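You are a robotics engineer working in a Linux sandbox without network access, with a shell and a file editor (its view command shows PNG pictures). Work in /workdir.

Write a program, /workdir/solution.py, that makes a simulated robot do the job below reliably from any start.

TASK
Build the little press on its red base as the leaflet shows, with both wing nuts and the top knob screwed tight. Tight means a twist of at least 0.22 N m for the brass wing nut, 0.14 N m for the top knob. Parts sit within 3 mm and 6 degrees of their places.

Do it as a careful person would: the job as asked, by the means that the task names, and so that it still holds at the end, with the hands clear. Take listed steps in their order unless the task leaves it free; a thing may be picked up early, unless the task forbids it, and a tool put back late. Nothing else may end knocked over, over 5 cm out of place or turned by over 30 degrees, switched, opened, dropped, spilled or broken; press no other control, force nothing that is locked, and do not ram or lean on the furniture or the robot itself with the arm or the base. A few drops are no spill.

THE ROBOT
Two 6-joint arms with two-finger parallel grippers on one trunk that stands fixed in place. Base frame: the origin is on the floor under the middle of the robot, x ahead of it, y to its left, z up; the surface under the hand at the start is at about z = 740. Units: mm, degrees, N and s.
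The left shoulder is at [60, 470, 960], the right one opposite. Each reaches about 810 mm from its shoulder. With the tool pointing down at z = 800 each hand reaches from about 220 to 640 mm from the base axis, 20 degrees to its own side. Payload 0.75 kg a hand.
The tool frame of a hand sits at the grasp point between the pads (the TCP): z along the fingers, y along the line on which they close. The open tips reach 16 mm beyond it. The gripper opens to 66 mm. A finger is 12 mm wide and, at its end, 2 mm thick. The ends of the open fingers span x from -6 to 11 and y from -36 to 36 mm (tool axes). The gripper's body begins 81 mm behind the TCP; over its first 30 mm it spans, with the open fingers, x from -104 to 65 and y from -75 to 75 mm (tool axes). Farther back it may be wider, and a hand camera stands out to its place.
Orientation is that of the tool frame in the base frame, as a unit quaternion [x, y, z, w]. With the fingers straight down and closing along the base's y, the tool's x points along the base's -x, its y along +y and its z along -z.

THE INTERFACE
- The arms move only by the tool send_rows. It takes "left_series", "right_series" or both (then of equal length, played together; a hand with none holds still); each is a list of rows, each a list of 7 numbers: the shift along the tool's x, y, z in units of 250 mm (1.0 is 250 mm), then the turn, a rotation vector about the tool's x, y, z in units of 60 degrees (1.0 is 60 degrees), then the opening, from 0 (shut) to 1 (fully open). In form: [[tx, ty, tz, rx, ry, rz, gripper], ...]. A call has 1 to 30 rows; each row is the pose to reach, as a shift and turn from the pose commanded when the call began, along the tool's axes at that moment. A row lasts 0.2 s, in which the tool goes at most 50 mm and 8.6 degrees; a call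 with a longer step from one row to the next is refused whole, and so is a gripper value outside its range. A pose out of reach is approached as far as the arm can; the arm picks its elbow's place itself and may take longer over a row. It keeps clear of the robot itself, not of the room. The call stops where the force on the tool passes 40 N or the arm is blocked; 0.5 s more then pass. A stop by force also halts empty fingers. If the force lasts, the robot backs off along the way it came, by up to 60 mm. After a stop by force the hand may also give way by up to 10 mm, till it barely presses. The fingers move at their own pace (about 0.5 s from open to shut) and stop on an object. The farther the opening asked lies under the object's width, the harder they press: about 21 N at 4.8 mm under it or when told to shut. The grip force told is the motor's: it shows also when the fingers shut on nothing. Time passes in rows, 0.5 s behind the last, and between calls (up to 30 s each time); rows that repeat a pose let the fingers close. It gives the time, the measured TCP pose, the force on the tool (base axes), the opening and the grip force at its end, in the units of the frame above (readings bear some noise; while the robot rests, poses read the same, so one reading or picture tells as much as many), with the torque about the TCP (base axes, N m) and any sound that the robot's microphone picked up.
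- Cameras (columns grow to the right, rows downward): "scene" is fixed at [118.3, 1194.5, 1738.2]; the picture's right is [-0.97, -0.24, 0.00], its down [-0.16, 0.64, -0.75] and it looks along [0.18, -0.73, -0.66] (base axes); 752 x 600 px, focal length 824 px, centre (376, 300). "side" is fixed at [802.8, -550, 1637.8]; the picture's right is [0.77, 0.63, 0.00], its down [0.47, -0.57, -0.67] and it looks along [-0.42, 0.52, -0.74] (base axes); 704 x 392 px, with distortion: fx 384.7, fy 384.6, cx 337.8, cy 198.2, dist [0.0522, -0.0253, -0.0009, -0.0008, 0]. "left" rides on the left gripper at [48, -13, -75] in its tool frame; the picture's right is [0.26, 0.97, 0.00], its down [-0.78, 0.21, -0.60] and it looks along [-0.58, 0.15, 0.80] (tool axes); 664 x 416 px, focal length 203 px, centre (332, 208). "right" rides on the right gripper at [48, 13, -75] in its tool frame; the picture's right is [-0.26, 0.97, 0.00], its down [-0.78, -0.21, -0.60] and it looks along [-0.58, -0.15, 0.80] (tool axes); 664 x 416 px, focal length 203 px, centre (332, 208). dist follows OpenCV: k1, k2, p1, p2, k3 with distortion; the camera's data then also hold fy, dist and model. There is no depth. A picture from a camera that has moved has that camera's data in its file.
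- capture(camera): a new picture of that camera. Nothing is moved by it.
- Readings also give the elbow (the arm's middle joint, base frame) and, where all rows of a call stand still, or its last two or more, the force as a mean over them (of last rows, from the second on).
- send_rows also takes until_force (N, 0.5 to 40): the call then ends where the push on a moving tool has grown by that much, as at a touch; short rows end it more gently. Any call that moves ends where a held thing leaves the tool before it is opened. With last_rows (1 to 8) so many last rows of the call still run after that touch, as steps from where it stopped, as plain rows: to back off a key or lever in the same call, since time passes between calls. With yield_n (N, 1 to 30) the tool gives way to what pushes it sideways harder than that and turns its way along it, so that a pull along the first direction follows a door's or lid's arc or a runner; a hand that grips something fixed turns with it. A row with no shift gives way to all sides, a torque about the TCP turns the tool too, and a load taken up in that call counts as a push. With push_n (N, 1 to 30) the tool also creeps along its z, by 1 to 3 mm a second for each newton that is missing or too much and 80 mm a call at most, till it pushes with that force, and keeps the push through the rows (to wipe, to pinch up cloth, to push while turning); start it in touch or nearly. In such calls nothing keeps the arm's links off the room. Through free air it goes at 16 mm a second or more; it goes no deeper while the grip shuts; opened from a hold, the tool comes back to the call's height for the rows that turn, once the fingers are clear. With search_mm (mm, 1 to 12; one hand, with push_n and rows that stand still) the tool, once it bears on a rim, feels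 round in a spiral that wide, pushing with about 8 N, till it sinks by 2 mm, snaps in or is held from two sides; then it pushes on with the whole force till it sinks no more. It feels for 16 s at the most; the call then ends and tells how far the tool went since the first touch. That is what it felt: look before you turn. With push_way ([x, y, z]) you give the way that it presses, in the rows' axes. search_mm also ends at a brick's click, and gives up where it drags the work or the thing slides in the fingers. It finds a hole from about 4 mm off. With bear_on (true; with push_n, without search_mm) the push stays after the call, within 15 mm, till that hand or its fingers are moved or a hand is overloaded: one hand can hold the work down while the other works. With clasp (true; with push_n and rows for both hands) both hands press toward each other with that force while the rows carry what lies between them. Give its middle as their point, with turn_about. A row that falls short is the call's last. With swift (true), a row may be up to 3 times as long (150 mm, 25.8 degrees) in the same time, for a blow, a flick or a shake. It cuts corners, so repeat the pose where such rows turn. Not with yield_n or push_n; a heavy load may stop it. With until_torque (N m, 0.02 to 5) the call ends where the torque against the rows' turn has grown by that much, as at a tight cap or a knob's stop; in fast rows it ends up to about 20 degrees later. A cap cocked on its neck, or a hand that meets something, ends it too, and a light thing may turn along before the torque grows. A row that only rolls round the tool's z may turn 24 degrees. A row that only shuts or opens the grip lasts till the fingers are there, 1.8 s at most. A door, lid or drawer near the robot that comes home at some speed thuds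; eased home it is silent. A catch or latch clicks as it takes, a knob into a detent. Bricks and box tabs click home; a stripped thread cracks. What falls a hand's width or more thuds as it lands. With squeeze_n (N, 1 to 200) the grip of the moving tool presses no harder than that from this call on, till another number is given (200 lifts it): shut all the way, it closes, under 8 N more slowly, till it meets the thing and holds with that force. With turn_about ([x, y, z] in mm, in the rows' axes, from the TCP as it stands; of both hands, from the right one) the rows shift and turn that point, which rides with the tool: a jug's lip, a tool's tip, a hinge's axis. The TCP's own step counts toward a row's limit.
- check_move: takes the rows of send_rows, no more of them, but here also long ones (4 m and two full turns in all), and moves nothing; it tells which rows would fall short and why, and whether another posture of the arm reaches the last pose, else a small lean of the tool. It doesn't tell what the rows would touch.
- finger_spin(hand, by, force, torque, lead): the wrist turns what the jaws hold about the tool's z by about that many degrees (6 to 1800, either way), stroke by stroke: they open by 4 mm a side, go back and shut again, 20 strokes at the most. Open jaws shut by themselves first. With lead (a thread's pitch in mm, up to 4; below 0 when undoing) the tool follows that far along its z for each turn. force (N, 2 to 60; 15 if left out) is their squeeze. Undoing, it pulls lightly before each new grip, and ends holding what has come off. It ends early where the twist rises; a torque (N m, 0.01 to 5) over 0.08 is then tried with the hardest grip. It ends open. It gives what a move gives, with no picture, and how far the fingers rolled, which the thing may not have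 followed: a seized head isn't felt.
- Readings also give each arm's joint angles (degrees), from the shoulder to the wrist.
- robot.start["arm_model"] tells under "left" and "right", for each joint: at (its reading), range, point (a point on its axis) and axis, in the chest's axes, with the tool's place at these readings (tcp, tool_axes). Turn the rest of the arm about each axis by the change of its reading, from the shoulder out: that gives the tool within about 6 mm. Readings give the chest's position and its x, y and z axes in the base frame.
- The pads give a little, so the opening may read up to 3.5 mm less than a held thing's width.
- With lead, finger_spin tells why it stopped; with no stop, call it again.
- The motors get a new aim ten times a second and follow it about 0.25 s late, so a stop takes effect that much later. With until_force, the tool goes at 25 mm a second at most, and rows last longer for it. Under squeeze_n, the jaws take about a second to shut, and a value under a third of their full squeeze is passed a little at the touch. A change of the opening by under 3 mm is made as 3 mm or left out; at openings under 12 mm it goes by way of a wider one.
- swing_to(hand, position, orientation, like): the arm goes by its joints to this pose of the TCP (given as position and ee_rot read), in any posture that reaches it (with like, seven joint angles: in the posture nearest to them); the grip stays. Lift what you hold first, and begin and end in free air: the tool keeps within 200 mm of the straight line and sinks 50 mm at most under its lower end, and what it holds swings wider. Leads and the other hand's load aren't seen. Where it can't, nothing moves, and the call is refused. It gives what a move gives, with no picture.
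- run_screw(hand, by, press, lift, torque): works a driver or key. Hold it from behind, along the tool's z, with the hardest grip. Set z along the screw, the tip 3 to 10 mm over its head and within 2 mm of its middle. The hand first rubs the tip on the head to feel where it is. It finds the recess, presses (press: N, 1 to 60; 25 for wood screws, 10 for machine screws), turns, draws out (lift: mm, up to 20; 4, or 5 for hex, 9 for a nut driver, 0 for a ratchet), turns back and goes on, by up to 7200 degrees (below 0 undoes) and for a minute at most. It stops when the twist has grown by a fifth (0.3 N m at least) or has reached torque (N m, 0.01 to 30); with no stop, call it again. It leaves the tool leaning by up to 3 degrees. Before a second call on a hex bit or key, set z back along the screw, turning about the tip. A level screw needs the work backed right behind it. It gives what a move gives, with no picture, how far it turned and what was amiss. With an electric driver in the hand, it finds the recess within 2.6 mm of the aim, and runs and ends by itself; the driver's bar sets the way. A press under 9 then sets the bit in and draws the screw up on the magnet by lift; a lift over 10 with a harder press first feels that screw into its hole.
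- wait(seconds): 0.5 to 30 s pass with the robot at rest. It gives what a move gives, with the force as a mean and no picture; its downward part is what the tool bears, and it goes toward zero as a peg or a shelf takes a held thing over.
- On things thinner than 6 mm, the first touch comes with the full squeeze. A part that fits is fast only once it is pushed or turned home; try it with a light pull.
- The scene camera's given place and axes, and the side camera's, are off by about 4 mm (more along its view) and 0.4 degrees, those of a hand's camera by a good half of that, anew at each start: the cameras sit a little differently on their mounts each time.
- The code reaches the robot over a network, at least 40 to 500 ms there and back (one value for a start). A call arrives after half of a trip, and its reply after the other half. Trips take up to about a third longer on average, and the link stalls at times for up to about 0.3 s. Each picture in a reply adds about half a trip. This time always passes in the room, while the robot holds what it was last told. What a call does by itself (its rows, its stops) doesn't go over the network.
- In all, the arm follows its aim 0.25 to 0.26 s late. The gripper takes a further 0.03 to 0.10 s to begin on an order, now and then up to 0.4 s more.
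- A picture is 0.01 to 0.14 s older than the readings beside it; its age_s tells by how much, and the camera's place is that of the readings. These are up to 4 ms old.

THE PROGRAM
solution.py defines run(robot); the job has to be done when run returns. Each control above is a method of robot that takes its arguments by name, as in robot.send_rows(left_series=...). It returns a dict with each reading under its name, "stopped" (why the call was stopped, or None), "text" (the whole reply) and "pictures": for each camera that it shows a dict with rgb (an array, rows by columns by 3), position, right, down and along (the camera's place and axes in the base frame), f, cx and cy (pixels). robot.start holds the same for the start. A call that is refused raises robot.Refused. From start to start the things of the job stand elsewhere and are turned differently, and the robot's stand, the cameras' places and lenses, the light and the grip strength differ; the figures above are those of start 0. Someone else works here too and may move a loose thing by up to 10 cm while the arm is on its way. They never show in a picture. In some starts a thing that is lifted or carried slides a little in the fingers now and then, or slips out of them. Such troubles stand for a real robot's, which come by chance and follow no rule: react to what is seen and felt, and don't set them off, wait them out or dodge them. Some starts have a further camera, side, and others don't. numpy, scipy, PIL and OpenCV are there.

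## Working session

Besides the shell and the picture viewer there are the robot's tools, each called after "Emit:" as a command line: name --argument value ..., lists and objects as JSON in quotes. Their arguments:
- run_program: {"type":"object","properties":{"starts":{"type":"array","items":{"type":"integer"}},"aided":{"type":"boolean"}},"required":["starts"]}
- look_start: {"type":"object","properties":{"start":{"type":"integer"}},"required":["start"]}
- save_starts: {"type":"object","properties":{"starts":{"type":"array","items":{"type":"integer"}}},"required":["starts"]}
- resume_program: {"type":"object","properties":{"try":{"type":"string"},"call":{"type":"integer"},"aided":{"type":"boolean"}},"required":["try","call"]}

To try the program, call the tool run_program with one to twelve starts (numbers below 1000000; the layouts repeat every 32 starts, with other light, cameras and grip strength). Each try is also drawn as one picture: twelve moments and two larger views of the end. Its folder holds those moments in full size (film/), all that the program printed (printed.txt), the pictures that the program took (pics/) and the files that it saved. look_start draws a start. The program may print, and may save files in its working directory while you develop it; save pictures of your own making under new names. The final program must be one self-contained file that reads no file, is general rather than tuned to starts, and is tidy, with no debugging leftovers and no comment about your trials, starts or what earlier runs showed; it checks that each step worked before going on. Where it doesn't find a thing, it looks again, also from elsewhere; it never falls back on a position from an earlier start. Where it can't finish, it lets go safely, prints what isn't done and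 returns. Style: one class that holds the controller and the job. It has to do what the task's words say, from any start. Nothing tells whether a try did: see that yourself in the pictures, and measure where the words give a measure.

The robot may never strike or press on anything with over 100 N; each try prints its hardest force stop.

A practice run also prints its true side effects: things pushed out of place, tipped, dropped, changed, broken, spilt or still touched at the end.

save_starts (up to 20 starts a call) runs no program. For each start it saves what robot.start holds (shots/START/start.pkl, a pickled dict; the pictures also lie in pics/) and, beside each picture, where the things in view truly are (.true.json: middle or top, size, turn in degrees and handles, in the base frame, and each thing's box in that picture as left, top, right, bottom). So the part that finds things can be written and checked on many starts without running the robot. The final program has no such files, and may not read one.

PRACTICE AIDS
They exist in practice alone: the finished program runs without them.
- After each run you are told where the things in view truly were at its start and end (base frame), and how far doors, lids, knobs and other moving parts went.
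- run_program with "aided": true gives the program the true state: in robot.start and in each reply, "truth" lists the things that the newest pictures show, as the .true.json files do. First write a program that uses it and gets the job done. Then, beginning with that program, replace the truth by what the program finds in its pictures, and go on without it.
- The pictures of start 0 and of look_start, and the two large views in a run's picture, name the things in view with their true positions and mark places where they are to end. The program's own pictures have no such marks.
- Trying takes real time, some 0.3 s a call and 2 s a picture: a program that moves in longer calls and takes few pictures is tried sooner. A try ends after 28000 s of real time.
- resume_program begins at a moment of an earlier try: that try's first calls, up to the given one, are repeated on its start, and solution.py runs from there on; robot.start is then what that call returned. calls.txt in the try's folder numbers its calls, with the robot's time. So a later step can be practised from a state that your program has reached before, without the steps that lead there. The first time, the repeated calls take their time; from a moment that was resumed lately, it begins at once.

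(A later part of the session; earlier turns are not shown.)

```bash
cd /workdir/dev; cat src/30_vision.py src/40_room.py
```

```text
# ------------------------------------------------------------------ measuring in pictures

def given_pose(picture):
    return from_axes(picture['position'], [picture[axis] for axis in ('right', 'down', 'along')])


def make_view(picture, pose):
    """A picture freed of distortion and colour cast, taken by a camera at pose."""
    rgb, focal = picture['rgb'], picture['f']
    centre = np.array([picture['cx'], picture['cy']]) - 0.5
    if picture.get('dist') is not None:
        lens, plain = (np.array([[focal, 0, centre[0]], [0, fy, centre[1]], [0, 0, 1]])
                       for fy in (picture.get('fy', focal), focal))
        rgb = cv2.undistort(rgb, lens, np.array(picture['dist']), None, plain)
    view = SimpleNamespace(rgb=rgb, focal=focal, centre=centre, size=np.array(rgb.shape[1::-1]), pose=pose,
                           hidden=np.zeros(rgb.shape[:2], np.uint8))
    x, y = np.mgrid[260:640:8, -600:600:8].reshape(2, -1)
    pixels, seen = pixels_of(view, apply(inverse(pose), np.c_[x, y, np.full(x.shape, TABLE_Z)]))
    colours = pick_pixels(rgb, pixels[seen]).astype(float)
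    colours = colours[(colours.min(1) > 55) & (colours.min(1) > 0.6 * colours.max(1))]
    white = np.median(colours, 0) if len(colours) > 10 else np.array([150, 148, 132])
    view.white = white
    add_tones(view)
    return view


def add_tones(view):
    """Brightness and two colour contrasts for each pixel, and their slopes in thousandths."""
    view.tones = (view.rgb / view.white).astype(np.float32) @ OPPONENT.T
    smooth = cv2.GaussianBlur(view.tones, (0, 0), 1.0)
    view.slopes = [cv2.Sobel(smooth, -1, 1 - k, k, scale=125).astype(np.int16) for k in (0, 1)]


def project(view, points):
    return points[..., :2] / np.maximum(points[..., 2:], 1) * view.focal + view.centre


def pick_pixels(image, pixels):
    column, row = np.moveaxis(np.clip(pixels.round(), 0, np.array(image.shape[1::-1]) - 1).astype(int), -1, 0)
    return image[row, column]


def pixels_of(view, points):
    """Where points of the camera's frame lie in the picture, and which of them do so clear of the fingers."""
    pixels = project(view, points)
    inside = (points[..., 2] > 15) & ((pixels >= 2) & (pixels < view.size - 3)).all(-1)
    return pixels, inside & (pick_pixels(view.hidden, pixels) == 0)


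def hide_fingers(view, mount, gap):
    for corners, _ in finger_pieces(gap):
        outline = project(view, apply(inverse(mount), corners)).round().astype(np.int32)
        cv2.fillConvexPoly(view.hidden, cv2.convexHull(outline), 1)
    view.hidden = cv2.dilate(view.hidden, np.ones((5, 5), np.uint8))


def cast_rays(shape, eye, rays):
    """How far each ray runs till it meets the shape, and the face that it meets."""
    height = (shape.planes[:, :3] @ eye + shape.planes[:, 3]).astype(np.float32)[:, None]
    depth, face = np.full(len(rays), np.inf), np.zeros(len(rays), int)
    for start in range(0, len(rays), 500):
        some = slice(start, start + 500)
        slope = shape.planes[:, :3] @ rays[some].T.astype(np.float32)
        slope[slope == 0] = 1e-9
        crossing = -height / slope
        entering = np.where(slope < 0, crossing, -np.inf)
        enter = np.maximum.reduceat(entering, shape.first)
        leave = np.minimum.reduceat(np.where(slope > 0, crossing, np.inf), shape.first)
        enter[(enter > leave) | (enter < 0)] = np.inf
        depth[some] = enter.min(0)
        face[some] = np.where(shape.owner[:, None] == enter.argmin(0), entering, -np.inf).argmax(0)
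    return depth, face


def trace(view, bodies, pixels):
    """What the pixels would show of bodies, a list of (shape, pose seen from the camera)."""
    count = len(pixels)
    rays = np.c_[(pixels - view.centre) / view.focal, np.ones(count)]
    hit = SimpleNamespace(depth=np.full(count, 1e6), paint=np.full(count, GROUND), normal=np.zeros((count, 3)),
                          body=np.full(count, -1), piece=np.full(count, -1))
    for number, (shape, pose) in enumerate(bodies):
        corners = project(view, apply(pose, shape.corners))
        near = np.flatnonzero(((pixels >= corners.min(0)) & (pixels <= corners.max(0))).all(1))
        depth, face = cast_rays(shape, inverse(pose)[:3, 3], rays[near] @ pose[:3, :3])
        front = depth < hit.depth[near]
        near, face = near[front], face[front]
        hit.depth[near], hit.paint[near], hit.body[near] = depth[front], shape.paint[face], number
        hit.normal[near], hit.piece[near] = shape.planes[face, :3] @ pose[:3, :3].T, shape.owner[face]
    return hit


def expected_edges(view, shape, pose, others, most=1200):
    """The edge points of a shape that should show, with their directions and changes of colour."""
    facing = (shape.planes[:, :3] @ inverse(pose)[:3, 3] + shape.planes[:, 3] > 0)[shape.faces].sum(1)
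    index = np.flatnonzero((facing == 1) | ((facing == 2) & shape.sharp))
    index = index[pixels_of(view, apply(pose, shape.points[index]))[1]]
    index = index[np.linspace(0, len(index) - 1, min(most, len(index))).astype(int)]
    points = apply(pose, shape.points[index])
    pixels, depth = project(view, points), points[:, 2]
    along = project(view, points + 0.1 * shape.along[index] @ pose[:3, :3].T) - pixels
    length = np.linalg.norm(along, axis=1) + 1e-12
    across = along[:, ::-1] * (1, -1) / length[:, None]
    hit = trace(view, [(shape, pose), *others], np.vstack([pixels - across / 2, pixels + across / 2]))
    far, paint, body, piece = (np.reshape(a, (2, -1)) for a in (hit.depth, hit.paint, hit.body, hit.piece))
    normal = hit.normal.reshape(2, -1, 3)
    slack, stretch = 1 + 2.5 * depth / view.focal, length * 10 * depth / view.focal
    keep = ((body == 0) & (piece == shape.piece[index])).any(0) & (far.min(0) > depth - slack) & (stretch > 0.3)
    keep &= (paint[0] != paint[1]) | ((normal[0] * normal[1]).sum(1) < 0.85) | (np.ptp(far, axis=0) > slack + 2)
    fine = np.where((paint == HOLE).any(0), ramp(depth / view.focal, 1.3, 0.6), 1)
    keep &= (paint != SHADE).any(0) & (fine > 0)
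    change = (PAINTS[paint[1]] - PAINTS[paint[0]]) @ OPPONENT.T
    change[(paint == STEEL).any(0) & (paint != HOLE).all(0)] = 0
    change /= np.linalg.norm(change, axis=1)[:, None] + 1e-9
    weight = np.where(paint[0] != paint[1], 1, 0.4) * np.minimum(1, stretch) * fine
    return SimpleNamespace(points=points[keep], pixels=pixels[keep], across=across[keep],
                           change=change[keep], weight=weight[keep])


def edge_strength(edges, slopes):
    """How well colour slopes (per edge point, in the last but one axis) match what is expected."""
    expected = np.einsum('...ij,ij->...i', slopes, edges.change.astype(np.float32))
    return np.where(edges.change.any(1), expected, np.sqrt(np.einsum('...j,...j', slopes, slopes)))


def find_edges(view, edges, reach):
    """How far across each expected edge the real one lies, in pixels, and how plain it is."""
    steps = np.arange(-reach - 1, reach + 1.01, 0.5)
    line = edges.pixels + edges.across * steps[:, None, None]
    beside = edges.across[:, ::-1] * (-1, 1)
    tones = sum(cv2.remap(view.tones, (line + k * beside).astype(np.float32), None, cv2.INTER_CUBIC,
                          borderMode=cv2.BORDER_REPLICATE) for k in (-1, 0, 1)) / 3
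    strength = edge_strength(edges, tones[2:] - tones[:-2])
    before, here, after, steps = strength[:-2], strength[1:-1], strength[2:], steps[2:-2]
    peak = (here >= after) & (here > before) & (here > 0.015) & (pick_pixels(view.hidden, line[2:-2]) == 0)
    merit = peak * np.sqrt(np.abs(here)) * np.exp(-0.5 * (steps[:, None] / (0.7 * reach)) ** 2)
    best = merit.argmax(0), np.arange(merit.shape[1])
    before, here, after = before[best], here[best], after[best]
    fine = 0.25 * np.clip((before - after) / np.minimum(before - 2 * here + after, -1e-9), -1, 1)
    return steps[best[0]] + fine, peak[best] * here ** 2 / (here ** 2 + 0.06 ** 2)


def edge_slopes(view, edges, pose):
    """By how many pixels each edge moves across itself per twist of the shape in its own frame."""
    points, depth = edges.points, edges.points[:, 2:]
    pull = np.c_[edges.across, -(edges.across * points[:, :2]).sum(1, keepdims=True) / depth] * view.focal / depth
    return np.c_[pull @ pose[:3, :3], np.radians(np.cross(points - pose[:3, 3], pull)) @ pose[:3, :3]]


def seen_from(view, bodies):
    from_base = inverse(view.pose)
    return [(shape, from_base @ pose) for shape, pose in bodies]


def slide_merits(view, edges, slides):
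    """How well the edges lie on the picture's after each of the slides, which are along the base's axes."""
    merits, slides = [], (slides @ view.pose[:3, :3]).astype(np.float32)
    points, across = edges.points.astype(np.float32), edges.across.astype(np.float32) / 1000
    for start in range(0, len(slides), 500):
        pixels = project(view, points + slides[start:start + 500, None]).astype(np.float32)
        slopes = sum(cv2.remap(image, pixels, None, cv2.INTER_NEAREST) * part[:, None]
                     for image, part in zip(view.slopes, across.T))
        shown = cv2.remap(view.hidden, pixels, None, cv2.INTER_NEAREST) == 0
        merits.append(np.tanh(edge_strength(edges, slopes) / 0.08) * shown @ edges.weight)
    return np.concatenate(merits)


def level_slides(reach, step):
    steps = np.linspace(-reach, reach, 2 * round(reach / step) + 1)
    return np.stack(np.meshgrid(steps, steps, 0), -1).reshape(-1, 3)


def search_shape(views, shape, guesses, slides, others=(), most=160):
    """The guesses, each moved by the slide that suits the pictures best, the likeliest first."""
    others, found = [seen_from(view, others) for view in views], []
    for guess in guesses:
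        merits, weight = np.zeros(len(slides)), 5.0
        for view, bodies in zip(views, others):
            edges = expected_edges(view, shape, inverse(view.pose) @ guess, bodies, most)
            if len(edges.weight):
                merits += slide_merits(view, edges, slides)
                weight += edges.weight.sum()
        found.append((merits.max() / weight, shift(*slides[merits.argmax()]) @ guess))
    return [pose for _, pose in sorted(found, key=lambda entry: -entry[0])]


def fit_shape(view, shape, guess, doubt, others=(), reaches=(5, 3, 2, 2)):
    """Fits a shape to a picture, from a guess with covariance doubt (for twists in the shape's frame)."""
    fit = SimpleNamespace(pose=guess, quality=0.0, weight=0.0, knowledge=np.zeros((6, 6)))
    others = seen_from(view, others)
    guess = pose = inverse(view.pose) @ guess
    prior = inverse(doubt)
    for reach in reaches:
        edges = expected_edges(view, shape, pose, others)
        if len(edges.weight) < 8:
            return fit
        offsets, plainness = find_edges(view, edges, reach)
        slopes, home, step = edge_slopes(view, edges, pose), to_twist(inverse(pose) @ guess), np.zeros(6)
        for _ in range(6):
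            weight = edges.weight * plainness / (1 + ((offsets - slopes @ step) / (0.3 * reach)) ** 2) ** 2
            knowledge = slopes.T @ (slopes * weight[:, None])
            step = np.linalg.solve(knowledge + prior, slopes.T @ (weight * offsets) + prior @ home)
        pose = pose @ from_twist(step)
    agreement = plainness * np.exp(-0.5 * ((offsets - slopes @ step) / 0.7) ** 2)
    fit.pose, fit.knowledge, fit.weight = view.pose @ pose, knowledge, edges.weight.sum()
    fit.quality = agreement @ edges.weight / fit.weight
    return fit


def fit_mount(picture, mount, gap):
    """Where the hand camera truly sits on the tool, from the look of the fingers."""
    view = make_view(picture, given_pose(picture))
    view.pose = mount
    fingers = make_shape(finger_pieces(gap), 1.5)
    edges = expected_edges(view, fingers, inverse(mount), (), 500)
    edges.weight = edges.weight * edges.change.any(1)
    slides = np.mgrid[-6:6.1:0.6, -6:6.1:0.6, -10:10.1:1].reshape(3, -1).T @ mount[:3, :3].T
    merits = slide_merits(view, edges, slides)
    lever = carry_over(mount)
    fit = fit_shape(view, fingers, shift(*slides[merits.argmax()]), lever @ spread(2, 2, 2, .2, .2, .2) @ lever.T,
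                    reaches=(6, 4, 3, 2, 2))
    return inverse(fit.pose) @ mount


# ------------------------------------------------------------------ room to move

MAP_CORNER, MAP_CELL, MAP_SIZE = np.array([100, -900]), 2, (450, 900)
MARGINS = np.array([0, 2, 4, 6, 8, 10, 12, 14, 16, 18, 22, 26, 32])
THICK = 10
ROBOT_STAND = [box(0, 175, -680, 680, 0, 835), rod(95, 0, 1000, x=60, y=470), rod(95, 0, 1000, x=60, y=-470)]


def height_map(bodies):
    """For each of the margins, the height above which a point keeps that far from all bodies."""
    heights = np.full(MAP_SIZE, TABLE_Z - 7, np.float32)
    pieces = ROBOT_STAND + [apply(pose, piece) for shape, pose in bodies for piece in shape.pieces]
    for corners in sorted(pieces, key=lambda corners: corners[:, 2].max()):
        cells = ((corners[:, :2] - MAP_CORNER) / MAP_CELL)[:, ::-1]
        cv2.fillConvexPoly(heights, cv2.convexHull((cells * 16).round().astype(np.int32)),
                           float(corners[:, 2].max()), shift=4)
    heights, layers = heights.round().astype(np.int16), []
    for step in range(MARGINS[-1] // MAP_CELL + 1):
        if step * MAP_CELL in MARGINS:
            layers.append(heights.ravel() + step * MAP_CELL)
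        element = cv2.MORPH_RECT if step % 5 in (1, 3) else cv2.MORPH_CROSS
        heights = cv2.dilate(heights, cv2.getStructuringElement(element, (3, 3)))
    return np.array(layers)


def clearance(layers, poses, points):
    """How far the points keep from the bodies, in each of the poses; -2 if they meet one."""
    rows = (shift(*MAP_CELL / 2 - MAP_CORNER) @ poses)[:, :3] / [[MAP_CELL], [MAP_CELL], [1]]
    places = rows.reshape(-1, 4).astype(np.float32) @ np.insert(points, 3, 1, 1).T.astype(np.float32)
    x, y, z = places.astype(np.int32).reshape(len(poses), 3, -1).transpose(1, 0, 2)
    cells = x * MAP_SIZE[1] + y
    near = z < layers[-1].take(cells, mode='clip')
    clear = np.full(cells.shape, len(MARGINS), np.int8)
    clear[near] = (z[near] >= layers.take(cells[near], 1, mode='clip')).sum(0, dtype=np.int8)
    return np.r_[-2, MARGINS][clear.min(1)]


def thinned(points, step):
    return points[np.unique((points / step).round(), axis=0, return_index=True)[1]]


def thick_points(*bounds):
    """Points whose balls of radius THICK cover the surface of a box."""
    bounds = np.reshape(bounds, (3, 2)) + (THICK, -THICK)
    axes = [np.linspace(low, high, int(np.ceil((high - low) / (1.5 * THICK))) + 1) for low, high in bounds]
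    points = np.stack(np.meshgrid(*axes), -1).reshape(-1, 3)
    return points[(points[:, :, None] == bounds).any((1, 2))]


ONE_FINGER = make_shape(finger_pieces(0)[:2], 5).points
ONE_FINGER = np.vstack([thinned(ONE_FINGER, 6), box(-1.25, 8.5, 0, 1.6, 16, 16)[::2]])
HAND_BODY = np.vstack([thick_points(-48, 23, -79, 79, -105, -72), thick_points(13, 69, -30, 30, -99, -64),
                       thick_points(-114, -38, -26, 26, -138, -88), thick_points(-40, 36, -36, 36, -235, -110)])
FOREARM_BODY = thick_points(22, 42, -42, 42, 50, 340)


def finger_points(gap):
    finger = ONE_FINGER + (0, gap / 2, 0)
    return np.vstack([finger, finger * (1, -1, 1)])


def arm_clearance(arm, joints, points, layers):
    """The clearance of forearm, hand and the points that ride with the tool, for each posture."""
    _, fore, tool = arm.stand @ np.array(link_poses(joints + arm.offsets))
    body = np.minimum(clearance(layers, tool, HAND_BODY), clearance(layers, fore, FOREARM_BODY))
    return np.minimum(clearance(layers, tool, points), body - THICK)


def tool_pose(arm, joints=None):
    return arm.stand @ forward((arm.joints if joints is None else joints) + arm.offsets)


def joints_for(arm, tool):
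    return backward(inverse(arm.stand) @ tool) - arm.offsets


def straight(arm, start, goal):
    """The postures along a straight line between two tool poses."""
    way, spin = goal[:3, 3] - start[:3, 3], to_twist(inverse(start) @ goal)[3:]
    count = int(max(np.linalg.norm(way) / 25, np.linalg.norm(spin) / 7)) + 1
    poses = [shift(*way * k) @ start @ from_twist(np.r_[0, 0, 0, spin * k]) for k in np.arange(1, count + 1) / count]
    path = joints_for(arm, np.array(poses))
    if room_in_joints(path).min() < -14:
        raise RuntimeError('out of reach')
    return path


def find_path(arm, goal, points, layers):
    """Postures that lead from where the arm is to the goal posture through free air, or None."""
    def near(joints):
        tool = tool_pose(arm, joints)
        inward = (arm.shoulder[:3, 3] - tool[:3, 3]) * (1, 1, 0)
        inward /= np.linalg.norm(inward)
        tools = [shift(*inward * back + (0, 0, up)) @ tool for up in (25, 60, 110, 170) for back in (0, 50, 130)]
        drawn_in = [(joints[0], *posture, joints[5]) for posture in ((-20, 105, 0, 90), (-5, 85, 0, 65))]
        postures = np.vstack([joints_for(arm, np.array(tools)), drawn_in])
        return [joints, *postures[room_in_joints(postures) > -7]]

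    def length(a, b):
        return np.linalg.norm((a - b) * (9, 9, 7, 4, 4, 1.5))

    @cache
    def cost(a, b):
        span = length(nodes[a], nodes[b])
        postures = np.linspace(nodes[a], nodes[b], int(span / 12) + 2)[1:]
        clear = arm_clearance(arm, postures, points, layers)
        tools = tool_pose(arm, postures)
        aside = np.min([np.linalg.norm(tools[:, :2, 3] - end[:2, 3], axis=1) for end in ends], 0)
        low = np.maximum(TABLE_Z + 100 - apply(tools, points)[..., 2].min(1), 0) * (aside > 60)
        awkward = np.square(22 - clear) / 8 + low / 15 + 1e3 * (clear < 0)
        if arm.held:
            awkward += np.square(np.maximum(min(map(tilt_of, ends)) - tilt_of(tools), 0) / 12)
            awkward += np.maximum(tools[:, 2, 3] - TABLE_Z - 220, 0) / 60
        return span + 60 * (span > 0) + span * awkward.mean()

    ends = tool_pose(arm), tool_pose(arm, goal)
    nodes = near(arm.joints)
    middle = len(nodes)
    nodes += near(goal)
    routes = [(0, a, b, middle) for a in range(middle) for b in range(middle, len(nodes))]
    best, least = None, np.inf
    for span, route in sorted((sum(length(nodes[a], nodes[b]) for a, b in pairwise(route)), route) for route in routes):
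        if span >= least:
            break
        total = 0
        for a, b in pairwise(route):
            total += cost(a, b) if total < least else 0
        if total < least:
            best, least = route, total
    return [nodes[b] for a, b in pairwise(best) if a != b] if least < 4e4 else None
```

```bash
cd /workdir/dev; cat src/50_plan.py src/55_find.py
```

```text
# ------------------------------------------------------------------ grasps and plans

PAD = np.array([3.6, 0.0, 11.0])
RELAY_COST = 5.0
FIRST_TURN = 60
BEAM_SEAT = shift(z=74) @ turn(Z, 90)


def around(angles, x=0.0, z=0.0):
    """Places at radius x and height z whose y lies along the radius."""
    return turn(Z, np.array(angles, float)) @ shift(x, 0, z) @ turn(Z, -90)


def grasp_family(places, width, most_lean, cost=0.0, final=True, step=10.0):
    """Tool poses that close along the y of the places. Only final ones can bring a part into the press."""
    leans = np.unique(np.linspace(-most_lean, most_lean, 2 * round(most_lean / step) + 1))
    return [(place @ turn(Z, half) @ turn(Y, lean) @ DOWN @ shift(*-PAD), width, cost, final)
            for place in places for half in (0, 180) for lean in leans]


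def stave_grasps():
    """Grasps on a stave's slats, the dearer the more the hand camera then looks along the stave."""
    for slat in (-22.6, 0, 22.6):
        for pose, width, _, final in grasp_family(shift(-STAVE_RADIUS) @ around([slat], 49.9, 70), 8, 70):
            corners = apply(inverse(pose), box(-8, -8, -28, 28, 0, 80)[:4]).reshape(2, 2, 3) - CAMERA
            near_edge = corners[corners[:, 1, 0].argmax()]
            foot, top = np.degrees(np.arctan2(near_edge[:, 0], near_edge[:, 2]))
            yield pose, width, abs(slat) / 30 + 3 * ramp(foot - top, 15, 0), final


def resting(shape, tilt):
    """The pose of a shape, tilted so, that lies on the table with its middle over the origin."""
    corners = apply(tilt, shape.corners)
    return shift(*-(corners.min(0) + corners.max(0))[:2] / 2, -corners[:, 2].min()) @ tilt


def make_kind(name, seats, grasps, period, entry, spare, look_alike=0, drop=0.0, foot=(0, 0, 0), pitch=0.0,
              axis=X, rests=(0,), rolls=(0,), puts=((0, 0),)):
    """What there is to know about one kind of part.

    seats: its places on the base; drop: how high over them it is let go; entry: how much higher
    its point foot first meets them; period and look_alike: the turns after which it fits and looks
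    the same again; spare: how much wider than the part the fingers open; pitch: that of its thread;
    rests: the tilts about axis in which it may lie, and rolls: how it may then roll;
    puts: the tilts in which it may be set down, each with the one in which it then comes to rest.
    """
    shape = SHAPES[name]
    points = thinned(shape.points, 7)
    nearness = cKDTree(points)
    grasps = [grasp for grasp in grasps if nearness.query(apply(grasp[0], HAND_BODY))[0].min() > THICK + 8]
    poses, widths, costs, final = (np.array(column) for column in zip(*grasps))
    lies = []
    for tilt in rests:
        for roll in rolls if tilt == 90 else (0,):
            rest = resting(shape, turn(axis, tilt) @ turn(Z, roll))
            span = 360 if tilt % 180 else look_alike
            count = max(1, round(np.radians(span) * np.hypot(*apply(rest, points)[:, :2].T).max() / 7.5))
            lies.append(turn(Z, (np.arange(count) - count // 2) * span / count) @ rest)
    return SimpleNamespace(
        name=name, shape=shape, points=points, radius=np.hypot(*points[:, :2].T).max(), seats=seats,
        middle=(points.min(0) + points.max(0)) / 2, turns=turn(Z, np.arange(0, 360, period)), round=period <= 20,
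        entry=entry, spare=spare, drop=drop, foot=foot, pitch=pitch, look_alike=look_alike, lies=lies,
        rests=[resting(shape, turn(axis, tilt)) for tilt in rests],
        stands=np.array([[resting(shape, turn(axis, tilt)) for tilt in put] for put in puts]),
        grasps=poses, widths=widths, costs=costs, final=final)


HALF_ROUND = range(0, 180, 30)
KINDS = {kind.name: kind for kind in (
    make_kind('plate', [shift(z=FLOOR_Z)], grasp_family(around(HALF_ROUND, z=18), 15.4, 52),
              period=15, entry=6, spare=24),
    make_kind('stave', list(turn(Z, np.arange(5) * 72) @ shift(STAVE_RADIUS - 0.3, 0, FLOOR_Z)),
              [*stave_grasps(), *grasp_family([shift(-3.5, 0, 70)], 57, 126, 4)],
              period=360, entry=7.5, spare=20, look_alike=360,
              axis=Y, rests=(0, 90, -90), puts=((0, 0), (90, 90), (-90, -90))),
    make_kind('hoop', [shift(z=72)], grasp_family(around(range(0, 360, 20), 58.1, 10), 3.2, 42),
              period=20, entry=5, spare=20, drop=19),
    make_kind('beam', [BEAM_SEAT],
              grasp_family(around([90], z=59), 32, 63) + grasp_family(around(HALF_ROUND, z=82), 13, 63, 2, False),
              period=180, entry=31, spare=24, look_alike=180, foot=(0, 0, 50)),
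    make_kind('nut', [shift(0, side * POST_Y, 146) for side in (-1, 1)],
              grasp_family(around([0], z=14.5), 41.5, 170, step=5)
              + grasp_family([shift(0, 2, 5.6) @ turn(X, -90)], 11.3, 35, 3, False, 5)
              + grasp_family(shift([-5, 5], 0, 10.5) @ turn(X, -90) @ turn(Z, [-52, 52]), 34, 60, 2, False, 5),
              period=15, entry=2, spare=16, look_alike=180, drop=7, pitch=1.25,
              rests=(0, 90, 119), rolls=(0, -14, 14), puts=((0, 0), (18, 0), (35, 0), (90, 90), (119, 119))),
    make_kind('wheel', [BEAM_SEAT @ shift(z=96)],
              grasp_family(around([a + b for a in (22, 45, 68) for b in range(0, 360, 90)], 41, 7), 8, 50),
              period=90, entry=13.5, spare=18, look_alike=90),
    make_kind('knob', [BEAM_SEAT @ shift(z=108)],
              grasp_family(around(HALF_ROUND[1:], z=18), 26, 52) + grasp_family(around([0], z=18), 26, 179),
              period=15, entry=2, spare=20, drop=6, pitch=1.0,
              rests=(0, 62, 90, 180), puts=((0, 0), (18, 0), (62, 62), (90, 90))))}


def nearest_rest(kind, pose):
    return max(kind.rests, key=lambda rest: rest[2, :3] @ pose[2, :3])


def spot_of(kind, pose):
    """The place on the table at which a part's nearest way to rest comes nearest to pose."""
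    rest = nearest_rest(kind, pose)
    spot = pose @ inverse(rest)
    yaw = turn(Z, np.degrees(np.arctan2(spot[1, 0] - spot[0, 1], spot[0, 0] + spot[1, 1])))
    return shift(*(apply(pose, kind.middle) - apply(yaw @ rest, kind.middle))[:2], TABLE_Z) @ yaw


def levelled(part):
    """A part's pose without the slant that it cannot have, or need not be gripped with, on the table."""
    kind, pose = part.kind, part.pose
    level = spot_of(kind, pose) @ nearest_rest(kind, pose)
    rise = apply(pose, kind.middle)[2] - apply(level, kind.middle)[2]
    return shift(z=rise) @ level if rise < 5 and level[2, :3] @ pose[2, :3] > 0.92 else pose


def station_costs(arm, tools, gap, lift, layers, leeway):
    """How awkward each tool pose is, with the way up from it; infinite where it is not to be had."""
    lean, points = 180 - tilt_of(tools), finger_points(gap)
    costs = np.full(lean.shape, np.inf)
    steep = lean < 75
    joints = joints_for(arm, tools[steep])
    room = np.minimum(room_in_joints(joints), room_in_joints(joints_for(arm, shift(z=lift) @ tools[steep])))
    awkward = np.square(np.maximum(10 - room, 0) / 7) + np.square(lean[steep] / 30) + np.square(joints[:, 5] / 170)
    awkward[room < -5] = np.inf
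    within = np.flatnonzero(room >= -5)
    for first in range(0, len(within), 300):
        some = within[first:first + 300]
        clear = arm_clearance(arm, joints[some], points, layers)
        awkward[some] += np.where(clear < 0, np.inf, 12 * np.square(np.maximum(1 - clear / leeway, 0)))
    costs[steep] = awkward
    return costs


def grasp_costs(arms, kind, poses, spare, lift, layers, leeway=8):
    """The cost of each grasp on a part at each of the poses: poses by arms by grasps."""
    costs = np.zeros((len(poses), len(arms), len(kind.grasps)))
    for width in np.unique(kind.widths):
        tools, gap = poses[:, None] @ kind.grasps[kind.widths == width], min(width + spare, FULL_GAP)
        for number, arm in enumerate(arms):
            costs[:, number, kind.widths == width] = station_costs(arm, tools, gap, lift, layers, leeway)
    return costs


def goal_costs(arms, kind, seat, layers):
    """The poses in which a part may be let go over a seat, and the cost of each grasp there."""
    goals = shift(z=kind.drop) @ seat @ kind.turns
    costs = np.where(kind.final, grasp_costs(arms, kind, goals, 10, kind.entry + 25, layers, 3.5), np.inf)
    if kind.pitch:
        steps = FIRST_TURN * len(goals) // 360
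        costs = np.max([np.roll(costs, step, 0) for step in range(steps + 1)], 0)
        for number, arm in enumerate(arms):
            roll = joints_for(arm, goals[:, None] @ kind.grasps)[..., 5]
            costs[:, number][roll > JOINT_HIGH[5] - FIRST_TURN] = np.inf
    return goals, costs


def free_spots(kind, layers, count=9):
    """Poses on the table, spread out, at which a part may be set down."""
    taken = (layers[0] > TABLE_Z).astype(np.uint8).reshape(MAP_SIZE)
    free = cv2.distanceTransform(1 - taken, cv2.DIST_L2, 3) * MAP_CELL - kind.radius
    spots = np.mgrid[290:580:10, -420:421:10].reshape(2, -1).T
    spots = spots[spots[:, 0] > 280 + min(kind.radius, 45)]
    free = free[tuple(((spots - MAP_CORNER) / MAP_CELL).astype(int).T)]
    merit = np.where(free > 14, np.minimum(free, 45) - np.abs(spots[:, 1]) / 12 - spots[:, 0] / 20, -np.inf)
    chosen = []
    while len(chosen) < count and np.isfinite(merit.max()):
        chosen.append(spots[merit.argmax()])
        merit[np.linalg.norm(spots - chosen[-1], axis=1) < 85] = -np.inf
    yaws = np.arange(0, 360, 30 if len(kind.grasps) < 150 else 72)
    return np.array([shift(*spot, TABLE_Z) @ turn(Z, yaw) for spot in chosen for yaw in yaws]).reshape(-1, 4, 4)


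def relay_costs(arms, kind, at_goals, layers, upright_only):
    """The poses in which a part may be set down, those it then rests in, and the cost of going on by them."""
    spots = free_spots(kind, layers)
    ways = kind.stands[:1] if upright_only else kind.stands
    puts, stands = (np.concatenate([spots @ way for way in ways[:, k]]) for k in (0, 1))
    at_puts = grasp_costs(arms, kind, puts, kind.spare, 15, layers)
    at_stands = at_puts[cKDTree(puts.reshape(-1, 16)).query(stands.reshape(-1, 16))[1]] + kind.costs
    finish = np.where((tilt_of(stands) < 10)[:, None, None], at_goals.min(0), np.inf)
    via = np.full(at_puts.shape, np.inf)
    for _ in range(3):
        rest = (at_stands + np.minimum(finish, via.min(0, initial=np.inf))).min((1, 2), keepdims=True)
        via = at_puts + rest + RELAY_COST
    return puts, stands, via


def plan_leg(arms, part, at_start, targets, rests, onward):
    """The best of the moves that take a part to one of the targets, from which the onward costs are given."""
    total = at_start + onward
    target, arm, grasp = np.unravel_index(total.argmin(), total.shape)
    return SimpleNamespace(part=part, cost=total.min(), arm=arms[arm], grasp=part.kind.grasps[grasp], seat=None,
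                           width=part.kind.widths[grasp], target=targets[target], rest=rests[target])


def cheapest(plans):
    return min(plans, key=lambda plan: plan.cost)


# ------------------------------------------------------------------ finding things

GRID_STEP = 3
GRID = np.moveaxis(np.mgrid[200:850:GRID_STEP, -780:700:GRID_STEP], 0, -1)
SIGNS = {'base': (RED, 18, 72), 'beam': (WOOD, 11, 43), 'wheel': (RED, 10, 45), 'hoop': (None, 14, 58),
         'plate': (None, 2, 40), 'stave': (WOOD, 10, 26), 'nut': (BRASS, 9, 10), 'knob': (BLACK, 16, 11)}


def likeness(view, pixels, paint):
    """How much the pixels look like a paint, from 0 to 1."""
    red, green, blue = np.moveaxis(np.log(pick_pixels(view.rgb, pixels) / view.white + 0.05), -1, 0)
    warm, yellow = red - green, green - blue
    if paint == RED:
        return ramp(warm - np.maximum(yellow, 0), 0.2, 0.5)
    if paint == WOOD:
        return ramp(warm, 0.05, 0.13) * ramp(yellow, 0.05, 0.12) * ramp(yellow - warm, 0.45, 0.2)
    if paint == BRASS:
        return ramp(yellow - 0.8 * warm, 0.15, 0.45) * ramp(warm, 0, 0.1)
    return ramp(green, -0.45, -0.85) * ramp(warm + yellow, 0.15, 0)


def cover(view, bodies):
    """A mask of the pixels that show the fingers or one of the bodies."""
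    mask = view.hidden.copy()
    for shape, pose in seen_from(view, bodies):
        for corners in shape.pieces:
            corners = apply(pose, corners)
            if corners[:, 2].min() > 20:
                cv2.fillConvexPoly(mask, cv2.convexHull(project(view, corners).round().astype(np.int32)), 1)
    return cv2.dilate(mask, np.ones((3, 3), np.uint8))


def likely_places(views, name, others=()):
    """Places on the table, the likeliest first, that show a thing's sign: a disc of its paint, or a rim."""
    paint, height, radius = SIGNS[name]
    total, count = 0, 0.7
    for view in views:
        pixels, seen = pixels_of(view, apply(inverse(view.pose), np.insert(GRID, 2, TABLE_Z + height, -1)))
        seen &= pick_pixels(cover(view, others), pixels) == 0
        if paint is None:
            slopes = np.gradient(cv2.remap(view.tones, pixels.astype(np.float32), None, cv2.INTER_LINEAR), axis=(0, 1))
            slopes = slopes[0] + 1j * slopes[1]
            sign = np.square(slopes).sum(-1) / (np.square(np.abs(slopes)).sum(-1) + 0.03 ** 2)
        else:
            sign = likeness(view, pixels, paint)
        total, count = total + sign * seen, count + seen
    x, y = np.mgrid[-33:34, -33:34] * GRID_STEP
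    signs, apart = total / count, np.hypot(x, y) - radius
    if paint is None:
        rim = np.exp(2j * np.arctan2(y, x) - np.square(apart / 2.5)) * GRID_STEP ** 2 / (28 * radius)
        scores = sum(cv2.filter2D(np.array(part(signs)), -1, np.array(part(rim))) for part in (np.real, np.imag))
    else:
        inner, outer = (cv2.filter2D(signs, -1, area / area.sum()) for area in (apart < 0, abs(apart - 18) < 6))
        off_table = np.maximum(np.median(inner, 0), np.median(inner, 1)[:, None])
        scores = inner - 0.8 * outer - 3 * off_table
    while scores.max() > 0.08:
        place = GRID[np.unravel_index(scores.argmax(), scores.shape)]
        yield place, scores.max()
        scores[np.linalg.norm(GRID - place, axis=-1) < 25] = 0


def find_base(views):
    """The base's pose, or None."""
    for place, _ in islice(likely_places(views, 'base'), 3):
        fits = [fit_base(view, shift(*place, TABLE_Z), spread(10, 10, .1, .1, .1, .1), 30) for view in views]
        fit = max(fits, key=lambda fit: fit.quality * (fit.weight > 150))
        if fit.quality > 0.35 and fit.weight > 150:
            return shift(*fit.pose[:2, 3], TABLE_Z)
    return None


def fit_base(view, guess, doubt, reach, others=(), reaches=(5, 3, 2, 2)):
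    slides = level_slides(reach, max(1.5, reach / 18))
    guess = search_shape([view], SHAPES['base'], [guess], slides, others, 400)[0]
    return fit_shape(view, SHAPES['base'], guess, doubt, others, reaches)


def find_leaflet(views, base):
    """The pose of the leaflet, which stands behind the base, or None."""
    shape, guesses = SHAPES['leaflet'], base @ shift(280) @ turn(Z, np.arange(-24, 25, 2))
    fits = [fit_shape(view, shape, search_shape([view], shape, guesses, level_slides(140, 4))[0],
                      spread(10, 10, 3, .3, 1, 2)) for view in views]
    best = max(fits, key=lambda fit: fit.quality * (fit.weight > 70))
    return best.pose if best.quality > 0.5 else None


def fit_part(view, kind, guess, doubt, others):
    """Fits a part to a picture, doubt being given along the base's axes."""
    level = np.kron(np.eye(2), guess[:3, :3].T)
    doubt = level @ doubt @ level.T + spread(0, 0, 0, 0, 0, 5 * kind.round)
    fit = fit_shape(view, kind.shape, guess, doubt, others)
    fit.sound = fit.quality > 0.3 and fit.weight > 12
    return fit


def fit_resting(views, kind, spot, reach, others, rests=None):
    """Fits a part that lies near a spot on the table, in whichever way. Returns its fit in each view."""
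    guesses = np.concatenate([spot @ lies for lies in kind.lies[:rests]])
    found = search_shape(views, kind.shape, guesses, level_slides(reach, 1.5), others, 100)
    guesses = [*found, *guesses][:3]
    tries = [[fit_part(view, kind, guess, spread(4, 4, 1, *[.7 + tilt_of(guess) / 30] * 2, 8), others)
              for view in views] for guess in guesses]
    return max(tries, key=lambda fits: sum(fit.quality * fit.sound for fit in fits))


def fit_seated(view, kind, place, rise, others):
    """Fits a part that should be at a place in the press, or on its stud up to rise over that place."""
    guesses = [place]
    if kind.pitch:
        spins = turn(Z, np.arange(0, max(kind.look_alike, 1), 15))
        slides = np.outer(np.arange(rise + 1), (0, 0, 1))
        guesses = search_shape([view], kind.shape, place @ spins, slides, others)[:2]
    doubt = spread(.6, .6, .6, .6, .6, 5 if kind.pitch else 1.5)
    return max((fit_part(view, kind, guess, doubt, others) for guess in guesses), key=lambda fit: fit.quality)


def nearest_views(views, kind, spot, others, count=3):
    """The views that show most of a part at a spot."""
    shown = [expected_edges(view, kind.shape, inverse(view.pose) @ spot @ kind.rests[0], seen_from(view, others)).weight.sum()
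             * view.focal / (inverse(view.pose) @ spot)[2, 3] for view in views]
    return [views[number] for number in np.argsort(shown)[::-1][:count] if shown[number] > 0]


def identify(views, kind, place, others):
    """The pose of a part of this kind near a place on the table, and how well it fits the pictures."""
    spot = shift(*place, TABLE_Z)
    views = nearest_views(views, kind, spot, others)
    if not views:
        return spot, 0.0
    fits = fit_resting(views, kind, spot, 18, others)
    return max(fits, key=lambda fit: fit.quality * fit.sound).pose, np.mean([fit.quality * fit.sound for fit in fits])
```

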